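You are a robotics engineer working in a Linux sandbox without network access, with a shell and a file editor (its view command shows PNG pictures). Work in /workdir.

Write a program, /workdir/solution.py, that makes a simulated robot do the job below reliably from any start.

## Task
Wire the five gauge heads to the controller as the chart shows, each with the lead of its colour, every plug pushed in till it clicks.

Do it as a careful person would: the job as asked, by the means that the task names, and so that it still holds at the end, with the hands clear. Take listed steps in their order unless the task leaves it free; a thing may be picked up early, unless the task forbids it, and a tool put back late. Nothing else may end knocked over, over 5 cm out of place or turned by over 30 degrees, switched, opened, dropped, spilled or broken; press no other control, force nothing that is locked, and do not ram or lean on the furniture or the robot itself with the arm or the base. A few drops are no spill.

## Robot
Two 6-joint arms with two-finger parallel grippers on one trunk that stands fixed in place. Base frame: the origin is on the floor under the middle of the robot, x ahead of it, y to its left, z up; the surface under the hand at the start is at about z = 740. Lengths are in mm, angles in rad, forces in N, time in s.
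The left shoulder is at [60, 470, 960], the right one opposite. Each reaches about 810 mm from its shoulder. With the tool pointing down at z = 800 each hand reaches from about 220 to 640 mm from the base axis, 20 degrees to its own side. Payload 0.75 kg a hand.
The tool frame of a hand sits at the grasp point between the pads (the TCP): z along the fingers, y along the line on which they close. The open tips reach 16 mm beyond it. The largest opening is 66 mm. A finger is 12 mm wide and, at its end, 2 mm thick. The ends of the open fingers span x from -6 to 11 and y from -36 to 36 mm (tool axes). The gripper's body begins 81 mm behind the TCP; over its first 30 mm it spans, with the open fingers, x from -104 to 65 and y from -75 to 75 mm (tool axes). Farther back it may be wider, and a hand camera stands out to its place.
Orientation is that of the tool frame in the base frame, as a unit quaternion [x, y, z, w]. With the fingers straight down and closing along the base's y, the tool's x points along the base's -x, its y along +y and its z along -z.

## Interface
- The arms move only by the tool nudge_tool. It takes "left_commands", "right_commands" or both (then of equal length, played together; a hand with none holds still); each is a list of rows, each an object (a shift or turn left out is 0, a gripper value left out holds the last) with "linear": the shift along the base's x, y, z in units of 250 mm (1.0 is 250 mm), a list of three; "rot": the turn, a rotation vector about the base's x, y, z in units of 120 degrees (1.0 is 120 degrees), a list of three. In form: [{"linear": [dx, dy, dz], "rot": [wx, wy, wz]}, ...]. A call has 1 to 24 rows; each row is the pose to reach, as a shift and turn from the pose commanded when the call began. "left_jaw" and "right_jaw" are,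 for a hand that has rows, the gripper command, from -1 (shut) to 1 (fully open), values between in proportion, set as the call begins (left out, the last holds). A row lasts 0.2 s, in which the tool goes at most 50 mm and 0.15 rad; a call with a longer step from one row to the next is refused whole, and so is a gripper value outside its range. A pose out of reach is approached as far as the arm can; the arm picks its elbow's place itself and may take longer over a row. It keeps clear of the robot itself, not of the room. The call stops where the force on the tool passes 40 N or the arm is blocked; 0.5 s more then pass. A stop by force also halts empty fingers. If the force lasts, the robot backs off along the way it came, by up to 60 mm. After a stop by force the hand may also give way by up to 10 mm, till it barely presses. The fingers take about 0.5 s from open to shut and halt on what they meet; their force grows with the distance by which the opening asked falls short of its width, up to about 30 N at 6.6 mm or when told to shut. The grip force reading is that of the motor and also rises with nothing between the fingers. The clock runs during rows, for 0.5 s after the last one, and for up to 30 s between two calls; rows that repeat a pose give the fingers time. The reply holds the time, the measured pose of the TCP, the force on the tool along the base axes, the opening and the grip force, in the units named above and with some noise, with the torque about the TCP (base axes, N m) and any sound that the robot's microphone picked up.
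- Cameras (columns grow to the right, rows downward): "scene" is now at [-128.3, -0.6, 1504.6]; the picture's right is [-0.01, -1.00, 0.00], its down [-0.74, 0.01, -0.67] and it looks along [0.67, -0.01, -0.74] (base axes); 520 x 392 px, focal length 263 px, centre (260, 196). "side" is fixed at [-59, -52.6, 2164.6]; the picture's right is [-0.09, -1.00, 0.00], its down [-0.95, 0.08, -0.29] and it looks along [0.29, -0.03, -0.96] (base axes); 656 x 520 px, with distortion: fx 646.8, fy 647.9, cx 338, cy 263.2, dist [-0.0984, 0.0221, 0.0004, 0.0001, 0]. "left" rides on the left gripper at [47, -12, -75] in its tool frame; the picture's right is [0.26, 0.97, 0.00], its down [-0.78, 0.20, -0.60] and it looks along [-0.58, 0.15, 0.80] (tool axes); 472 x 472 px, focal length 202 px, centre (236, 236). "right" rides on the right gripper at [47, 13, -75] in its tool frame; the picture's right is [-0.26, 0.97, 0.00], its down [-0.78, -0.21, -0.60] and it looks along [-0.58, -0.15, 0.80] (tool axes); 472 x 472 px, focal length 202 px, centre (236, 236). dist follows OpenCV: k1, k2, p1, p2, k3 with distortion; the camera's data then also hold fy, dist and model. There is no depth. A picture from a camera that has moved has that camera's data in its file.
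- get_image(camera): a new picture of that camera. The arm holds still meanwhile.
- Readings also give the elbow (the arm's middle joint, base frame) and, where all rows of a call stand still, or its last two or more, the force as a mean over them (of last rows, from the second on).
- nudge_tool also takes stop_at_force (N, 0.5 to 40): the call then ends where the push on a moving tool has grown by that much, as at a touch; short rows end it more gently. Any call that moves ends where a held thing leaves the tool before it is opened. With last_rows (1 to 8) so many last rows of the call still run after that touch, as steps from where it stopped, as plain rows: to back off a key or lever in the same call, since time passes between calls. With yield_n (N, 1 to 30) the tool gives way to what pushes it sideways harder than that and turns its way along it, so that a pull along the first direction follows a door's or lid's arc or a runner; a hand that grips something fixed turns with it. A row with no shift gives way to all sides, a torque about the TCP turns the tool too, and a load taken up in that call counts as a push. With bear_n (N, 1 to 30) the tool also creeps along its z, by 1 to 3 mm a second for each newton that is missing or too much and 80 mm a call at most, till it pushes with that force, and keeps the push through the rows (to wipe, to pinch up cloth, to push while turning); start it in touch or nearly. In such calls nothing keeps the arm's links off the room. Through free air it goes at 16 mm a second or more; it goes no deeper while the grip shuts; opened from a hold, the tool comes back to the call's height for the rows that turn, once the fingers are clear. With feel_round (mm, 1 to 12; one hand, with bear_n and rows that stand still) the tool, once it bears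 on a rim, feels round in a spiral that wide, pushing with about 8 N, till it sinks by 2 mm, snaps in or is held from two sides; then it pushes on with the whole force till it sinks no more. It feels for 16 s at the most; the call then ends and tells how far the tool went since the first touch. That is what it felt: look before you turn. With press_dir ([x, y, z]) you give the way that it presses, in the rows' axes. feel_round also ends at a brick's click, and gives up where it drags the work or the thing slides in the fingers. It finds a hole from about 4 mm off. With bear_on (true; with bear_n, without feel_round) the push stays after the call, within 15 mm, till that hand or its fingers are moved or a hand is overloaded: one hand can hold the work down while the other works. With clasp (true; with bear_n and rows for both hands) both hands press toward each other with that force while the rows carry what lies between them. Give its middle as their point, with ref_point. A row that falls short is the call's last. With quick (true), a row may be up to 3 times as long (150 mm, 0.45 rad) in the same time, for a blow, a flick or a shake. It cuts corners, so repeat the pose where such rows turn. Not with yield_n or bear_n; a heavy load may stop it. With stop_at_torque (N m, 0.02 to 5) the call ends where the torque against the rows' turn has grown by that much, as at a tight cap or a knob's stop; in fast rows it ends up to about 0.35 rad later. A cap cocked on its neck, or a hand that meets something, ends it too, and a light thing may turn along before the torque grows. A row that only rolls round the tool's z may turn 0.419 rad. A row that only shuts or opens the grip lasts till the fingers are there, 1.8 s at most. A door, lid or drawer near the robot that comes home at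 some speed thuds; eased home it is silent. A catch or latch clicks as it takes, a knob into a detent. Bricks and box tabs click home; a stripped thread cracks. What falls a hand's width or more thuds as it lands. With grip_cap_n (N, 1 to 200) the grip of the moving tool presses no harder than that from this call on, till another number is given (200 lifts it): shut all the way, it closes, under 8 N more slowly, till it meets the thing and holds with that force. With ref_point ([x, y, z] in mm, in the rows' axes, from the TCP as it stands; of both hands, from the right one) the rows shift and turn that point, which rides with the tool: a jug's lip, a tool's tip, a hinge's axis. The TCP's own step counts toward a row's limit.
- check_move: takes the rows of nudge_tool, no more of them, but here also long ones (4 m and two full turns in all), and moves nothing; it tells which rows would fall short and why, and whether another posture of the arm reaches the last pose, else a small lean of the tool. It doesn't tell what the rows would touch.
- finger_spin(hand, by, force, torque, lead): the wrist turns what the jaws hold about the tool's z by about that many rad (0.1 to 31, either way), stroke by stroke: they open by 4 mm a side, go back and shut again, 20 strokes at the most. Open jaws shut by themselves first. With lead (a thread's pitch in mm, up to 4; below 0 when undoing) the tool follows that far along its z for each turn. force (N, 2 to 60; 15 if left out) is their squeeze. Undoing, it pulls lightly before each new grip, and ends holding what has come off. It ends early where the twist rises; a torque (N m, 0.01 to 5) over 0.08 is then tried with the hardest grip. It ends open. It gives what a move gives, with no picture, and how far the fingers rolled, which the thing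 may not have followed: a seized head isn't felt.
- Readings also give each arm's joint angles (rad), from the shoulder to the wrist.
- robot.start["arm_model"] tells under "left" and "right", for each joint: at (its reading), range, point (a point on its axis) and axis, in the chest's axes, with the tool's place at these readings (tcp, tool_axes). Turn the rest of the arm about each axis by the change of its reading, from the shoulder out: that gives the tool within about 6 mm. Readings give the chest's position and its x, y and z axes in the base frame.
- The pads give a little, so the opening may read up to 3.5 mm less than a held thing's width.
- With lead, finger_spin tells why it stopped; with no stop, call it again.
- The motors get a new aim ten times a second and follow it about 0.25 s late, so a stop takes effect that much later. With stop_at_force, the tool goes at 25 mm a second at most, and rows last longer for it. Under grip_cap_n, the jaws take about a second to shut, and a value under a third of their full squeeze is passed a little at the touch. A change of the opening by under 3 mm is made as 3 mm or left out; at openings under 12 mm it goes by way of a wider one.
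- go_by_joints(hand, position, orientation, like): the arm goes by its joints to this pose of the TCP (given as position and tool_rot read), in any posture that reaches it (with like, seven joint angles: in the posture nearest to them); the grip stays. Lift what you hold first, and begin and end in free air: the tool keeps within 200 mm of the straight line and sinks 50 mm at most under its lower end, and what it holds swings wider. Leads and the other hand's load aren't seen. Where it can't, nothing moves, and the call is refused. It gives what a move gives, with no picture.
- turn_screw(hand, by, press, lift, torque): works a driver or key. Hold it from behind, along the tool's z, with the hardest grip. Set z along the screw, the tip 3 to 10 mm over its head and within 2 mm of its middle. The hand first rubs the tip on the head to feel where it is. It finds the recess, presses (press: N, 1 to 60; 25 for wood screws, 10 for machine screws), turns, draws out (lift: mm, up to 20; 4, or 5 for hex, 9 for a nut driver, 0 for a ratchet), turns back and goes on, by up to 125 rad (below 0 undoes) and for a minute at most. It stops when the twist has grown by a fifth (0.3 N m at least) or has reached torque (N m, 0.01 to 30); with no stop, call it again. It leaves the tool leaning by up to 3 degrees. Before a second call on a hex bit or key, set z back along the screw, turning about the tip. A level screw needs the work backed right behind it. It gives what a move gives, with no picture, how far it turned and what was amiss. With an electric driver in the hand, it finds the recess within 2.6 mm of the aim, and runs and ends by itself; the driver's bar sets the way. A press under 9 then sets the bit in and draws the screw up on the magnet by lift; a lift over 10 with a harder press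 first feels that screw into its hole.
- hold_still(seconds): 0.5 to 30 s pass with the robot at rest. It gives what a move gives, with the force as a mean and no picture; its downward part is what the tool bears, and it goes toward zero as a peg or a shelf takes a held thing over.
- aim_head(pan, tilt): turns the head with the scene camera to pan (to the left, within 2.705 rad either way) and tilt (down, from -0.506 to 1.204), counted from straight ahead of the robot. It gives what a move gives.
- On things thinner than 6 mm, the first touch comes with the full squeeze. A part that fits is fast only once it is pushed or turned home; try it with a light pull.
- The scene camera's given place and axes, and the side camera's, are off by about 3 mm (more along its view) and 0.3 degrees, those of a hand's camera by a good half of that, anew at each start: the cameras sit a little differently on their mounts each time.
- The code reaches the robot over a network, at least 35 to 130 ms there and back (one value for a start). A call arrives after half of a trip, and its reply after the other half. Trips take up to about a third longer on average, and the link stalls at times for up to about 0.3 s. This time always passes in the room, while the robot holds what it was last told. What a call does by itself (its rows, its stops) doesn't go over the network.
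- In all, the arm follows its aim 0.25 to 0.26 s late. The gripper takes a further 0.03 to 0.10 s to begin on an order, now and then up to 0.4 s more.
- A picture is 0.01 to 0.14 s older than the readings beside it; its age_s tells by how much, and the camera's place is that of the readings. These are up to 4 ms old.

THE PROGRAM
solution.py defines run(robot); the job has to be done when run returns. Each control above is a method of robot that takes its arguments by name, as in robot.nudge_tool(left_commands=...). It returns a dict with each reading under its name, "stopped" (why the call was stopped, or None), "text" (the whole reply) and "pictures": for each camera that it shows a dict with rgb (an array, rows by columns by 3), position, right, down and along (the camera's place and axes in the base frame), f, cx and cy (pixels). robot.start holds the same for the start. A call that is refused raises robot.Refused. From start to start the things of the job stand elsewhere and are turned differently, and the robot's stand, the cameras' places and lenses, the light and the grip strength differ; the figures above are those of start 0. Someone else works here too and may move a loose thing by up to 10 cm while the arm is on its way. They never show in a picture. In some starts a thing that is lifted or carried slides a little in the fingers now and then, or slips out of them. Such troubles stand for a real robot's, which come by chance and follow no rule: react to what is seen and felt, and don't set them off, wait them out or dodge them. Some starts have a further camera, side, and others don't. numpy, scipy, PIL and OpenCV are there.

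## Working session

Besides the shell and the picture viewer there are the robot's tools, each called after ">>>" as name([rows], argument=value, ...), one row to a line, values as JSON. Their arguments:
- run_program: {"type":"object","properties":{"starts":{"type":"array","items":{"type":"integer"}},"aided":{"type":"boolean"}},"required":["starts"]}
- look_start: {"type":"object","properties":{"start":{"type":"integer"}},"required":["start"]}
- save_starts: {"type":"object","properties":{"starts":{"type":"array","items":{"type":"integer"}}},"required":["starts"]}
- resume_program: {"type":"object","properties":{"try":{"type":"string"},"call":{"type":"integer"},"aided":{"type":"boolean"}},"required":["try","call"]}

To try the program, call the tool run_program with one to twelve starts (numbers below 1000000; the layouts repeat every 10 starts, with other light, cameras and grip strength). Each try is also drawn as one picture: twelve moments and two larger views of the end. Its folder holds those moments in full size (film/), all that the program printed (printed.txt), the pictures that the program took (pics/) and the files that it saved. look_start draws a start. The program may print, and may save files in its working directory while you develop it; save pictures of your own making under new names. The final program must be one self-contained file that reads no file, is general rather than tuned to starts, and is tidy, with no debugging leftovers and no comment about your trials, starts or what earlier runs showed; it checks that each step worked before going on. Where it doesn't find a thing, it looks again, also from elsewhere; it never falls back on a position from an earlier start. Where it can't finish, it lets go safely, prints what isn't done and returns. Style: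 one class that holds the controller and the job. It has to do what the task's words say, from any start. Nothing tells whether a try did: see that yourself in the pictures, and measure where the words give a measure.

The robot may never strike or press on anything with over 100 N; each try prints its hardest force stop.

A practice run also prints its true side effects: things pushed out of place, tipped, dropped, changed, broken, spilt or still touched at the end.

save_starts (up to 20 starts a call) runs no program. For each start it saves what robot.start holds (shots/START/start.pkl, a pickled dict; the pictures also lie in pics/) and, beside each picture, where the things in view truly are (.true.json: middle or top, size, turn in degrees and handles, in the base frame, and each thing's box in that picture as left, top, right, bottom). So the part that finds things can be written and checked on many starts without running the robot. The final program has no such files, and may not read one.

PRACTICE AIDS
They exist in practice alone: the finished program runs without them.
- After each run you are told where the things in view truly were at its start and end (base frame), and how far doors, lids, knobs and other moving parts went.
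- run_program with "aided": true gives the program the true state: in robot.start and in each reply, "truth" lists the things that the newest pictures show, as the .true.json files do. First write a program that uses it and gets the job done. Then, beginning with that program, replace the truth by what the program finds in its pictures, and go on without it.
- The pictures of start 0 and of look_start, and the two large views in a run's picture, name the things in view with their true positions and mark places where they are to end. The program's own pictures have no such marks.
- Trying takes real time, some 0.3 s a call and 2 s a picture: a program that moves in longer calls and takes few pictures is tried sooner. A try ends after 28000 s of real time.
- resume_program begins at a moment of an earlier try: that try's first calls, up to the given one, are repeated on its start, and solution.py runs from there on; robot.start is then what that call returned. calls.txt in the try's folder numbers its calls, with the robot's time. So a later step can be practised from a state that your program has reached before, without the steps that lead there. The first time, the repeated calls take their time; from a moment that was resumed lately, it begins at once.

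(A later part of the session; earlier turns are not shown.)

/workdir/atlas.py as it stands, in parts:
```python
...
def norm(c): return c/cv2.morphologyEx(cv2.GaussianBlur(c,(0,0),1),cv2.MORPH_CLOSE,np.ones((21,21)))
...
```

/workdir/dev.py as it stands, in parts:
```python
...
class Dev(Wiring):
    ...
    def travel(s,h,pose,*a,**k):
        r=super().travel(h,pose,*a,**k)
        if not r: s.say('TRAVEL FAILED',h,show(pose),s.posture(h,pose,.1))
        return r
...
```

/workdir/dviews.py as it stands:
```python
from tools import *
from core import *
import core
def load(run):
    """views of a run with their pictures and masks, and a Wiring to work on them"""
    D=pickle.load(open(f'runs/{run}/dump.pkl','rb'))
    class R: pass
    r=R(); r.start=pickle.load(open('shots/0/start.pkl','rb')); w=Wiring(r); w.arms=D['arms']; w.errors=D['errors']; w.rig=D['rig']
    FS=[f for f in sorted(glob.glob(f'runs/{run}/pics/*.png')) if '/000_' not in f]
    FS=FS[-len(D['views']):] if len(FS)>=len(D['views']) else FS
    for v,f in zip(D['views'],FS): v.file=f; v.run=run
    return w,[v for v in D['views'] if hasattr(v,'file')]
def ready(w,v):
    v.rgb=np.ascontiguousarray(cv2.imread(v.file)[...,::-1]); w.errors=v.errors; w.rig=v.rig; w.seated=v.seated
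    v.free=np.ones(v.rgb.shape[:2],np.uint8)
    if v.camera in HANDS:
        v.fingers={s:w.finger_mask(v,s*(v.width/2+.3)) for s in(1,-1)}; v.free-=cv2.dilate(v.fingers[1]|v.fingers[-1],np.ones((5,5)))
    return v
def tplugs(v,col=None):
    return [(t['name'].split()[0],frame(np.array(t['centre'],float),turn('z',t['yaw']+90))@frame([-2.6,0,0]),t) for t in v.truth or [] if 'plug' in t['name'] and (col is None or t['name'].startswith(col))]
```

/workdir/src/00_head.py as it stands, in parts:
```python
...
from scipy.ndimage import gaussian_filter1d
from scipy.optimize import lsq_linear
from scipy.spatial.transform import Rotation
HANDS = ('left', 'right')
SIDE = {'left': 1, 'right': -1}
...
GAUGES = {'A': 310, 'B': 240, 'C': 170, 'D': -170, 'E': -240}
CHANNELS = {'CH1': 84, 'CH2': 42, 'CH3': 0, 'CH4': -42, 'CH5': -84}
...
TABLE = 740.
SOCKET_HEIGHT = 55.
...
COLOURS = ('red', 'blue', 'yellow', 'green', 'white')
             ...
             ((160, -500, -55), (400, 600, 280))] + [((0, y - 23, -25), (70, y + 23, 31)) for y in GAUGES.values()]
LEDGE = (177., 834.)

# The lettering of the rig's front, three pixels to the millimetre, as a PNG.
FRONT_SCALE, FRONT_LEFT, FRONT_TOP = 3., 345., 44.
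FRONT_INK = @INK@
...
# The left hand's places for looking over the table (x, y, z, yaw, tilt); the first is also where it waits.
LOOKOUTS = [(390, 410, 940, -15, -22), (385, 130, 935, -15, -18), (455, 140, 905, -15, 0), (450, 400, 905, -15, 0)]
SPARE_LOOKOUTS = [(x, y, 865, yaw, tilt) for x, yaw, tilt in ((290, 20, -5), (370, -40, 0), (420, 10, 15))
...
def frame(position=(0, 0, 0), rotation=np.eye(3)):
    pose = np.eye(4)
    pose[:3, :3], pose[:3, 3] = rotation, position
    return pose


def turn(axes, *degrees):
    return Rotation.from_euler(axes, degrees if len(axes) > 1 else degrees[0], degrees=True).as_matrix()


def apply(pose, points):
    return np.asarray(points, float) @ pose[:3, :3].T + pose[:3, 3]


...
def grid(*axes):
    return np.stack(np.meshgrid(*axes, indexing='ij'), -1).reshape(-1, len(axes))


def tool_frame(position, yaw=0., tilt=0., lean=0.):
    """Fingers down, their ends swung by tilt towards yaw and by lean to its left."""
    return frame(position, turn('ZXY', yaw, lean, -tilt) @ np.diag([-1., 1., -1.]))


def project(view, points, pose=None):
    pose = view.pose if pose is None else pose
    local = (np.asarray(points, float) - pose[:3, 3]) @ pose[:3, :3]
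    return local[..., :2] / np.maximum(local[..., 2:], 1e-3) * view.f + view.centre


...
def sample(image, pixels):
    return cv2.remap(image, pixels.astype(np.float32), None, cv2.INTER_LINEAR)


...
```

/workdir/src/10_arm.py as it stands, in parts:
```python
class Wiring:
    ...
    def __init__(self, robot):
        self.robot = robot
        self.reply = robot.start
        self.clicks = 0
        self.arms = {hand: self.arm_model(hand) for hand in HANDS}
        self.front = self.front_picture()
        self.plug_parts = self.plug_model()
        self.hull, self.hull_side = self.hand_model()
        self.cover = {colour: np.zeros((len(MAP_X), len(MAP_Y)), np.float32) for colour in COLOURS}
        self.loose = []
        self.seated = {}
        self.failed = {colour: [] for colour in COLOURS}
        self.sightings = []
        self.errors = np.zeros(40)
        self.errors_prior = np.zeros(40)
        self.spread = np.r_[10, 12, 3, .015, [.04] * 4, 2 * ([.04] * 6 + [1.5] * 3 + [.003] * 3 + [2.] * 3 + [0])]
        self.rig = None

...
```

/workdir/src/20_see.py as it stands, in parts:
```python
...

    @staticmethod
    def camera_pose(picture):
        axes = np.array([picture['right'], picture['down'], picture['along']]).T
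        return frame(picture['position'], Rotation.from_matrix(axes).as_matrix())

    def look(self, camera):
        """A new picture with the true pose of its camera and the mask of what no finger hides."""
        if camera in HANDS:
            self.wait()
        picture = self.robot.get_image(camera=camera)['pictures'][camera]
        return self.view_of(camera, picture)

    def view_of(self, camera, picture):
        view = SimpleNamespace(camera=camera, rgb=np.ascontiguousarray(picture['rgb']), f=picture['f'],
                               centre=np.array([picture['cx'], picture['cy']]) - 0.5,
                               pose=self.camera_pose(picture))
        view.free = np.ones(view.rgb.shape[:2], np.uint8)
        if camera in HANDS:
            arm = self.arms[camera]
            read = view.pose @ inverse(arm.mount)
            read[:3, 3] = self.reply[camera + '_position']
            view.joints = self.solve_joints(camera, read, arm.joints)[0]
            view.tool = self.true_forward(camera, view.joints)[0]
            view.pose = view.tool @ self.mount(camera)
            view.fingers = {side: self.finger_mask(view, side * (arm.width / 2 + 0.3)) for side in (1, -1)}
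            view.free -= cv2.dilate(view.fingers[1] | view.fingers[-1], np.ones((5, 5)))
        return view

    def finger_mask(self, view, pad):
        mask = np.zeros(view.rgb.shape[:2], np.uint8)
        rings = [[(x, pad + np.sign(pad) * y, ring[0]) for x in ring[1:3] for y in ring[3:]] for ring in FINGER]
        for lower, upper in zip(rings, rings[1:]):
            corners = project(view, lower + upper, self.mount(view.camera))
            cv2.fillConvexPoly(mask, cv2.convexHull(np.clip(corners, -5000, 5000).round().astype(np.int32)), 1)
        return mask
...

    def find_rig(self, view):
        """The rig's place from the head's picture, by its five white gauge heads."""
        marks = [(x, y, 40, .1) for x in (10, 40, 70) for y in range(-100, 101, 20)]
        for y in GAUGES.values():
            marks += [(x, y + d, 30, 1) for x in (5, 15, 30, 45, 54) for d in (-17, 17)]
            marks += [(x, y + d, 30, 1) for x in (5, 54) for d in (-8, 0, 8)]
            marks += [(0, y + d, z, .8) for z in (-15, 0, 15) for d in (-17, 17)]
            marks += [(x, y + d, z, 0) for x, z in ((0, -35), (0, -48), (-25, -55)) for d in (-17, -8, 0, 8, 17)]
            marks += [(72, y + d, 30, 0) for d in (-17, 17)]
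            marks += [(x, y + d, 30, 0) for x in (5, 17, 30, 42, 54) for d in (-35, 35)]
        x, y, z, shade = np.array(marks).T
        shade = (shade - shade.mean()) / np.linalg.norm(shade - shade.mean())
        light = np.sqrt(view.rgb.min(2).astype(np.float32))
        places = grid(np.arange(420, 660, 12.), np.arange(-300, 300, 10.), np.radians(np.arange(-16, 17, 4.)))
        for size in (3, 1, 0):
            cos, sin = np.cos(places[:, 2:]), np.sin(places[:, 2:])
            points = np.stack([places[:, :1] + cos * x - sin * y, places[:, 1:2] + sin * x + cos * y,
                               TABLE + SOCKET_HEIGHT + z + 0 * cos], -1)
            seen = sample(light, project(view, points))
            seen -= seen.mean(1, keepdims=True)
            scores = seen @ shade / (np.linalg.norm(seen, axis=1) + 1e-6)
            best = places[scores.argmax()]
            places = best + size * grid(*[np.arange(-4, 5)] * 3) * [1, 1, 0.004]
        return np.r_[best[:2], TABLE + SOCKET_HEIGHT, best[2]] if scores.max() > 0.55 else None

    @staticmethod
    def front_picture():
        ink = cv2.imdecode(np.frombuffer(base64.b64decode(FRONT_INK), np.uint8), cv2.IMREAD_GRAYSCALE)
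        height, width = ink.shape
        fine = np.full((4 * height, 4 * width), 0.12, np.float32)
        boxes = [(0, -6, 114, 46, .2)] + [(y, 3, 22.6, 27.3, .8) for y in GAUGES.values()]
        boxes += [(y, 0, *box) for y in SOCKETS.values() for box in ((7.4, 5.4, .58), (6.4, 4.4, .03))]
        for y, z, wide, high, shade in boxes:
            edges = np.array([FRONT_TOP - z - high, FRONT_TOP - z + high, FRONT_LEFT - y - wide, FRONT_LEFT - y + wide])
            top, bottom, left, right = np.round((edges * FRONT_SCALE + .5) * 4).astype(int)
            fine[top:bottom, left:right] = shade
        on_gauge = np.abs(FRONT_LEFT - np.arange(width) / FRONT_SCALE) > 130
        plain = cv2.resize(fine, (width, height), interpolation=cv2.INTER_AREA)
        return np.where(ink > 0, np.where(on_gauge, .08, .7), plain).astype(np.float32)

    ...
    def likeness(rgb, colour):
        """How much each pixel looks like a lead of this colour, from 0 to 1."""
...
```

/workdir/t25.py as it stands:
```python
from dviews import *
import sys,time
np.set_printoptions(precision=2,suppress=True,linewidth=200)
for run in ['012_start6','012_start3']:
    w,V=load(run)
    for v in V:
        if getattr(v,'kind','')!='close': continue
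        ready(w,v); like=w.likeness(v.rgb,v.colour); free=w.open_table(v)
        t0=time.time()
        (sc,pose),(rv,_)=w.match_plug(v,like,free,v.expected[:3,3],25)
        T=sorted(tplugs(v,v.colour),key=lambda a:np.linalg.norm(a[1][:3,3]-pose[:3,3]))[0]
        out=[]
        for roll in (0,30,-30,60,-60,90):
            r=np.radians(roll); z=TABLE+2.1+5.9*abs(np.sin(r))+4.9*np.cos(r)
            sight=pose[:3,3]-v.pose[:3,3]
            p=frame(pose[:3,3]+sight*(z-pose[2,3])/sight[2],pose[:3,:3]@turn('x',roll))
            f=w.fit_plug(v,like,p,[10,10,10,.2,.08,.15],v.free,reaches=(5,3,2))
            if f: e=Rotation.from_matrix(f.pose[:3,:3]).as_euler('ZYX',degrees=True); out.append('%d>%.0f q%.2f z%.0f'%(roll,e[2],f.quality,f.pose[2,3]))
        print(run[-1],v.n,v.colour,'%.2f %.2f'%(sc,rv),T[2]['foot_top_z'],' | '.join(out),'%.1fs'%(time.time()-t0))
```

View /workdir/tmp/a.png

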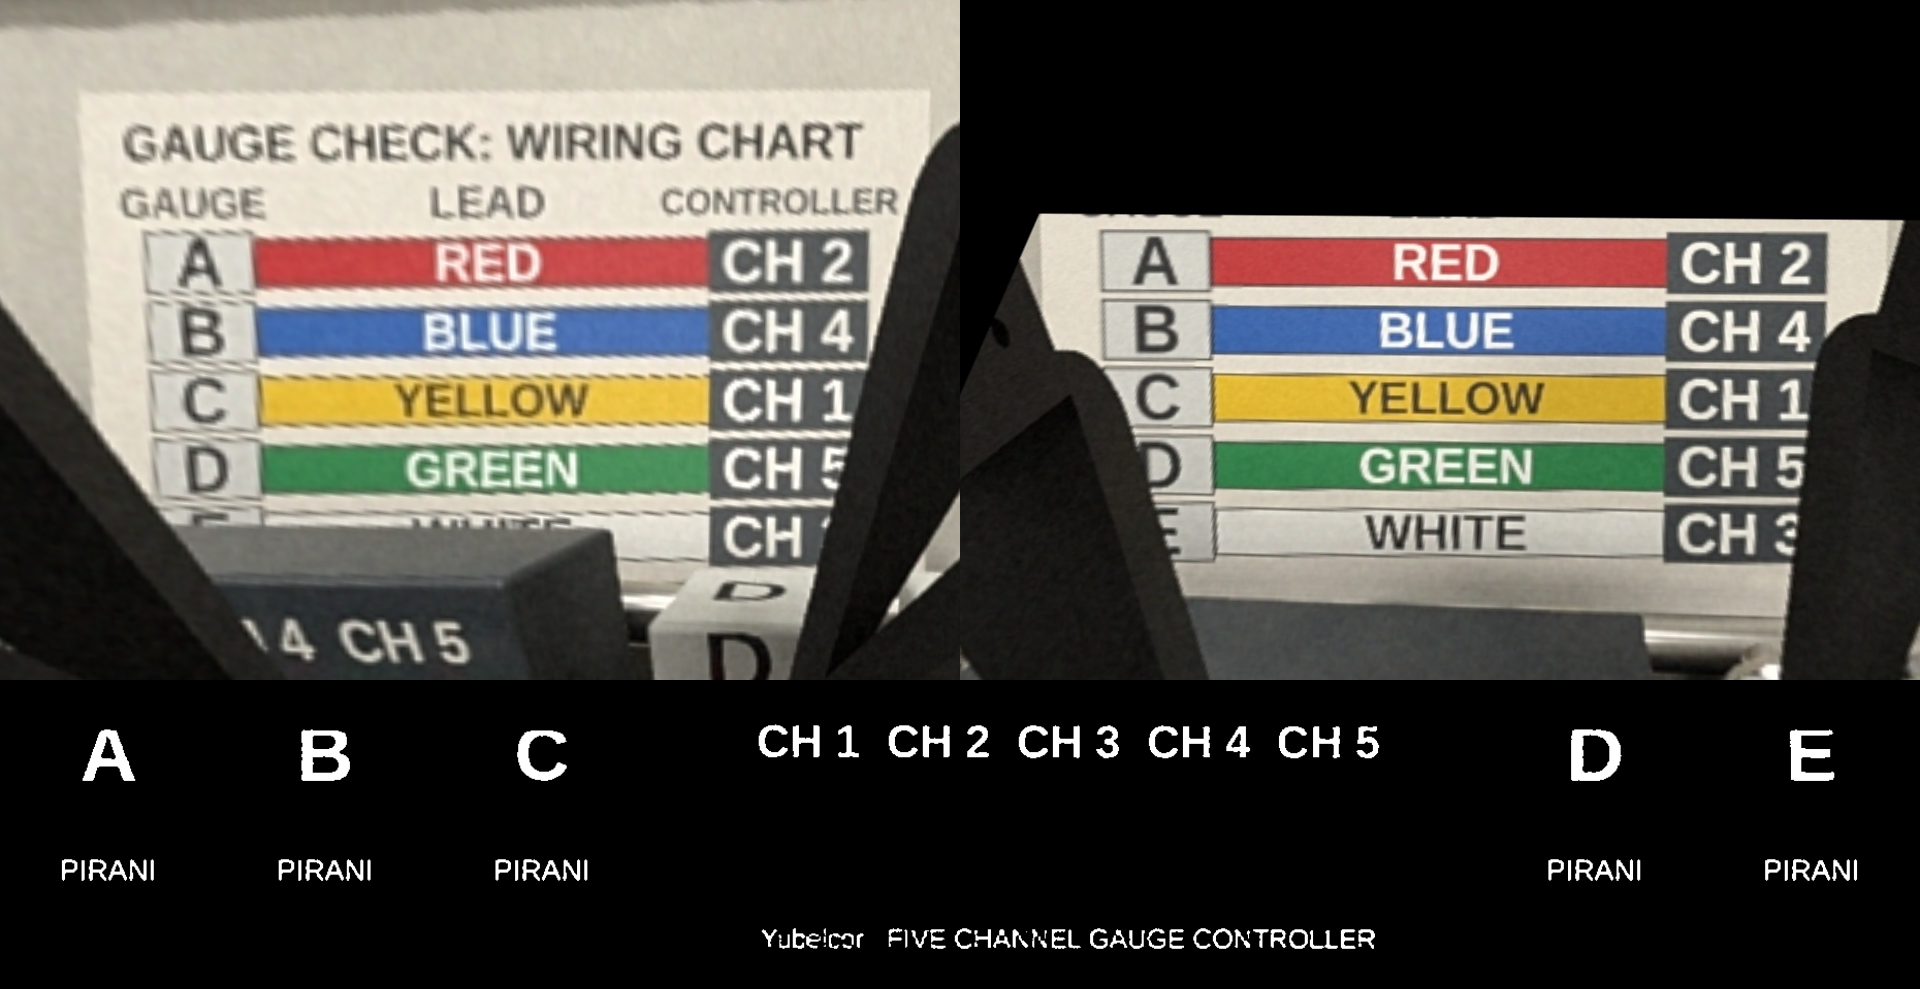

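```bash
cd /workdir
python - <<'E'
s=open('src/20_see.py').read()
old=s[s.index("    def find_rig(self, view):"):s.index("    @staticmethod\n    def front_picture")]
new='''    @staticmethod
    def search(view, marks, places, height):
        """Starting from the best of these places (x, y, yaw), where marks (x, y, z, shade) match a picture."""
        x, y, z, shade = np.array(marks).T
        light = np.sqrt(view.rgb.min(2).astype(np.float32))
        for size in (3, 1, 0):
            scores = []
            for part in np.array_split(places, len(places) // 5000 + 1):
                cos, sin = np.cos(part[:, 2:]), np.sin(part[:, 2:])
                pixels = project(view, np.stack([part[:, :1] + cos * x - sin * y, part[:, 1:2] + sin * x + cos * y,
                                                 height + z + 0 * cos], -1))
                free = sample(view.free, pixels)
                seen, wanted = (free * (values - (values * free).sum(1, keepdims=True) / (free.sum(1, keepdims=True) + 1e-6))
                                for values in (sample(light, pixels), shade))
                scores.append((seen * wanted).sum(1) / (np.linalg.norm(seen, axis=1) + 1e-6) / np.linalg.norm(shade - shade.mean()))
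            scores = np.concatenate(scores)
            best = places[scores.argmax()]
            places = best + size * grid(*[np.arange(-4, 5)] * 3) * [1, 1, 0.004]
        return best if scores.max() > 0.5 else None

    def find_rig(self, view):
        """The rig's place (x, y, yaw) from the head's picture, by its five white gauge heads."""
        marks = [(x, y, 40, .1) for x in (10, 40, 70) for y in range(-100, 101, 20)]
        for y in GAUGES.values():
            marks += [(x, y + d, 30, 1) for x in (5, 15, 30, 45, 54) for d in (-17, 17)]
            marks += [(x, y + d, 30, 1) for x in (5, 54) for d in (-8, 0, 8)]
            marks += [(0, y + d, z, .8) for z in (-15, 0, 15) for d in (-17, 17)]
            marks += [(x, y + d, z, 0) for x, z in ((0, -35), (0, -48), (-25, -55)) for d in (-17, -8, 0, 8, 17)]
            marks += [(72, y + d, 30, 0) for d in (-17, 17)]
            marks += [(x, y + d, 30, 0) for x in (5, 17, 30, 42, 54) for d in (-35, 35)]
        places = grid(np.arange(420, 660, 12.), np.arange(-300, 300, 10.), np.radians(np.arange(-16, 17, 4.)))
        return self.search(view, marks, places, TABLE + SOCKET_HEIGHT)

'''
s=s.replace(old,new)
s=s.replace('''    def front_picture():
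        ink = cv2.imdecode(np.frombuffer(base64.b64decode(FRONT_INK), np.uint8), cv2.IMREAD_GRAYSCALE)
''','''    def front_picture(ink):
''')
open('src/20_see.py','w').write(s.rstrip('\n')+'\n')
s=open('src/10_arm.py').read()
s=s.replace("        self.front = self.front_picture()\n","        self.ink = cv2.imdecode(np.frombuffer(base64.b64decode(FRONT_INK), np.uint8), cv2.IMREAD_GRAYSCALE)\n        self.front = self.front_picture(self.ink)\n")
open('src/10_arm.py','w').write(s)
s=open('src/00_head.py').read()
s=s.replace("from scipy.optimize import lsq_linear","from scipy.optimize import linear_sum_assignment")
s=s.replace("LEDGE = (177., 834.)\n","LEDGE = (177., 834.)\n# The chart's form: the height of its middle row, its lean in degrees, and its rows' places up the sheet.\nCHART_HEIGHT, CHART_LEAN, CHART_ROWS = 878., 33., (68, 34, 0, -34, -68)\n")
s=s.replace("LOOKOUTS = [(390, 410, 940, -15, -22), (385, 130, 935, -15, -18), (455, 140, 905, -15, 0), (450, 400, 905, -15, 0)]","LOOKOUTS = [(375, 410, 975, -15, -14), (378, 115, 985, -15, -14), (460, 115, 935, -15, 4), (460, 400, 935, -15, 4)]")
open('src/00_head.py','w').write(s)
E
cat > src/22_chart.py <<'E'

    # ---------------------------------------------------------------- the chart

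    def find_chart(self, view, near=None):
        """The chart's place (x, y, yaw), by its dark boxes and bars on white paper."""
        marks = [(y, z, 1) for y in range(-200, 181, 20) for z in (84, 112, -92)]
        for row in CHART_ROWS:
            marks += [(y, row + z, 1) for y in (188, 176, -202, -214) for z in (-9, 9)]
            marks += [(y, row + z, .8) for y in (162, 120) for z in (-8, 8)]
            marks += [(y, row + z, .25) for y in (106, 85, 64, -64, -85, -106) for z in (-7, 7)]
            marks += [(y, row + z, 0) for y in (-118, -165, -190) for z in (-9, 0, 9)]
            marks += [(y, row + 17, .8) for y in range(-100, 101, 40)]
        marks = [(*turn('y', CHART_LEAN) @ [0, y, z], shade) for y, z, shade in marks]
        if near is None:
            places = grid(np.arange(600, 860, 8.), np.arange(-300, 300, 8.), np.radians(np.arange(-20, 21, 4.)))
        else:
            places = near + grid(np.arange(-48, 49, 6.), np.arange(-30, 31, 5.), np.radians(np.arange(-9, 10, 3.)))
        return self.search(view, marks, places, CHART_HEIGHT)

    def glyph(self, y, half, height):
        """The character that the rig's front has about y, above its socket, scaled to a height in mm."""
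        left, right = (int((FRONT_LEFT - y + d) * FRONT_SCALE) for d in (-half, half))
        ink = self.ink[:int((FRONT_TOP - 6) * FRONT_SCALE), left:right]
        column, row, wide, high = cv2.boundingRect(ink)
        ink = np.pad(ink[row:row + high, column:column + wide], high // 8).astype(np.float32)
        return cv2.GaussianBlur(cv2.resize(ink, None, None, height / high, height / high, cv2.INTER_AREA), (0, 0), 1.2)

    def chart_evidence(self, view, place):
        """How well each row of the chart matches each colour, gauge and channel: 3 x 5 x 5, NaN where hidden."""
        chart = frame([*place[:2], CHART_HEIGHT], turn('ZY', np.degrees(place[2]), CHART_LEAN))
        grey = cv2.cvtColor(view.rgb, cv2.COLOR_RGB2GRAY).astype(np.float32)
        likes = [self.likeness(view.rgb, colour) for colour in COLOURS[:4]]
        letters = [-self.glyph(y, 12, 24.5) for y in GAUGES.values()]
        digits = [self.glyph(y - 12.5, 5.5, 21.5) for y in CHANNELS.values()]
        evidence = np.full((3, 5, 5), np.nan)
        for index, row in enumerate(CHART_ROWS):
            def pixels(y, wide, high):
                points = grid([0], y - np.arange(-wide, wide + 1), row - np.arange(-high, high + 1))
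                return project(view, apply(chart, points)).reshape(2 * wide + 1, -1, 2).transpose(1, 0, 2).copy()

            bar = np.hstack([pixels(y, 20, 6) for y in (80, -80)])
            free = sample(view.free, bar) > 0
            if free.mean() > 0.4:
                shares = [sample(like, bar)[free].mean() for like in likes]
                evidence[0, index] = shares + [1 - max(shares)]
            for column, y, wide, glyphs in ((1, 141, 21, letters), (2, -178, 16, digits)):
                if sample(view.free, pixels(y, wide - 6, 13)).all():
                    cell = sample(grey, pixels(y, wide, 21))
                    evidence[column, index] = [cv2.matchTemplate(cell, glyph, cv2.TM_CCOEFF_NORMED).max() for glyph in glyphs]
        return evidence

    def read_chart(self, place):
        """Each colour's gauge and channel, read with the hands' cameras, or None if the chart can't be read."""
        total, count = np.zeros((3, 5, 5)), np.zeros((3, 5, 5))
        for x, z, tilt, aside in ((320, 930, 0, 0), (370, 950, 15, 9), (370, 950, 15, -9), (430, 900, 10, 0)):
            for hand in sorted(HANDS, key=lambda hand: -SIDE[hand] * place[1]):
                y = SIDE[hand] * max(SIDE[hand] * place[1], 70)
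                yaw = np.degrees(np.arctan2(place[1] - 15 - y, place[0] - x)) + aside
                if not self.travel(hand, tool_frame([x, y, z], yaw, tilt), 66):
                    continue
                view = self.look(hand)
                found = self.find_chart(view, place)
                if found is None:
                    continue
                evidence = self.chart_evidence(view, found)
                total, count = total + np.nan_to_num(evidence), count + np.isfinite(evidence)
                scores = total / np.maximum(count, 1)
                picks = np.array([linear_sum_assignment(-table)[1] for table in scores])
                if (picks == scores.argmax(2)).all() and scores.max(2).min() > 0.6:
                    return {COLOURS[colour]: (list(GAUGES)[gauge], list(CHANNELS)[channel]) for colour, gauge, channel in picks.T}
        return None
E
python build.py dev.py; cat > t29.py <<'E'
from dviews import *
import time
np.set_printoptions(precision=2,suppress=True,linewidth=200)
for run in ['012_start2','012_start6','012_start9','012_start3']:
    w,V=load(run); v=ready(w,V[0]); t=time.time(); p=w.find_chart(v); print(run,v.camera,p,w.find_rig(v),time.time()-t, [t for t in v.truth if 'chart' in t['name']][0]['centre'])
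    for v in V[1:22]:
        ready(w,v)
        if sample(v.free,project(v,np.r_[p[:2],878]+grid([0],np.arange(-130,131,20),np.arange(-80,81,20)))[None]).mean()<.8: continue
        q=w.find_chart(v,p)
        if q is None: print(v.n,None); continue
        e=w.chart_evidence(v,q); s=np.sort(np.nan_to_num(e),2)
        print(v.n,q,[''.join('-' if np.isnan(r[0]) else str(r.argmax()+1) for r in tb) for tb in e],s[1,:,-1],s[2,:,-1],(s[1:,:,-1]-s[1:,:,-2]).ravel())
w,V=load('012_start2')
for s in range(20):
    r=pickle.load(open(f'shots/{s}/start.pkl','rb')); print(s,w.find_chart(w.view_of('scene',r['pictures']['scene'])),end='; ')
E
python t29.py
```

```text
Traceback (most recent call last):
  File "/workdir/t29.py", line 5, in <module>
    w,V=load(run); v=ready(w,V[0]); t=time.time(); p=w.find_chart(v); print(run,v.camera,p,w.find_rig(v),time.time()-t, [t for t in v.truth if 'chart' in t['name']][0]['centre'])
                                                                                                                        ~~~~~~~~~~~~~~~~~~~~~~~~~~~~~~~~~~~~~~~~~~~~^^^
IndexError: list index out of range
```

```bash
cd /workdir && sed -i "s/, \[t for t in v.truth if 'chart' in t\['name'\]\]\[0\]\['centre'\])/)/" t29.py && python t29.py
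```

```text
012_start2 scene [710.   -76.     0.05] [514.   -61.     0.02] 0.6220014095306396
33 [709.   -80.     0.03] ['12345', '12---', '-----'] [0.91 0.89 0.   0.   0.  ] [0. 0. 0. 0. 0.] [0.41 0.16 0.   0.   0.   0.   0.   0.   0.   0.  ]
39 None
48 [726.   -76.     0.03] ['12345', '1----', '2----'] [0.54 0.   0.   0.   0.  ] [0.94 0.   0.   0.   0.  ] [0.04 0.   0.   0.   0.   0.19 0.   0.   0.   0.  ]
012_start6 scene [735.    50.     0.07] [516.   -14.     0.02] 0.5474355220794678
14 [734.    63.     0.06] ['12345', '123--', '241--'] [0.94 0.91 0.9  0.   0.  ] [0.89 0.91 0.89 0.   0.  ] [0.43 0.16 0.22 0.   0.   0.15 0.34 0.16 0.   0.  ]
20 [730.    60.     0.05] ['12345', '12---', '-----'] [0.95 0.9  0.   0.   0.  ] [0. 0. 0. 0. 0.] [0.45 0.15 0.   0.   0.   0.   0.   0.   0.   0.  ]
33 [721.    48.     0.09] ['12345', '-----', '24153'] [0. 0. 0. 0. 0.] [0.91 0.95 0.94 0.92 0.93] [0.   0.   0.   0.   0.   0.13 0.37 0.24 0.16 0.21]
60 [737.    49.     0.08] ['12345', '12345', '-----'] [0.93 0.88 0.86 0.84 0.88] [0. 0. 0. 0. 0.] [0.46 0.14 0.19 0.15 0.23 0.   0.   0.   0.   0.  ]
012_start9 scene [740.  104.   -0.1] [517.  46.   0.] 0.5745923519134521
17 [728.   107.    -0.11] ['12345', '-----', '24---'] [0. 0. 0. 0. 0.] [0.96 0.95 0.   0.   0.  ] [0.   0.   0.   0.   0.   0.15 0.42 0.   0.   0.  ]
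30 [734.   102.    -0.08] ['12345', '1----', '24153'] [0.84 0.   0.   0.   0.  ] [0.91 0.94 0.93 0.93 0.95] [0.31 0.   0.   0.   0.   0.14 0.36 0.19 0.18 0.23]
57 [742.    96.    -0.09] ['12345', '12---', '2----'] [0.93 0.9  0.   0.   0.  ] [0.97 0.   0.   0.   0.  ] [0.44 0.17 0.   0.   0.   0.19 0.   0.   0.   0.  ]
012_start3 scene [732.   -61.     0.01] [ 513.   -159.      0.02] 0.5708472728729248
14 [745.   -58.    -0.02] ['12345', '-----', '2415-'] [0. 0. 0. 0. 0.] [0.94 0.94 0.93 0.91 0.  ] [0.   0.   0.   0.   0.   0.16 0.37 0.19 0.13 0.  ]
37 [740.   -64.    -0.04] ['12345', '12---', '-----'] [0.92 0.9  0.   0.   0.  ] [0. 0. 0. 0. 0.] [0.43 0.16 0.   0.   0.   0.   0.   0.   0.   0.  ]
46 None
0 [ 740.   -244.      0.06]; 1 None; 2 [768.   -87.     0.08]; 3 None; 4 None; 5 [ 688.   -297.     -0.04]; 6 [ 751.   -154.      0.06]; 7 [ 739.   -129.      0.07]; 8 [ 711.   -129.     -0.21]; 9 None; 10 [ 832.   -255.     -0.15]; 11 [ 697.   -139.     -0.09]; 12 [ 774.   -259.      0.02]; 13 None; 14 [ 726.   -169.     -0.05]; 15 None; 16 [ 766.   -126.      0.26]; 17 [ 740.   -131.      0.08]; 18 [ 677.   -294.     -0.03]; 19 [858.   -65.     0.15]; 
```

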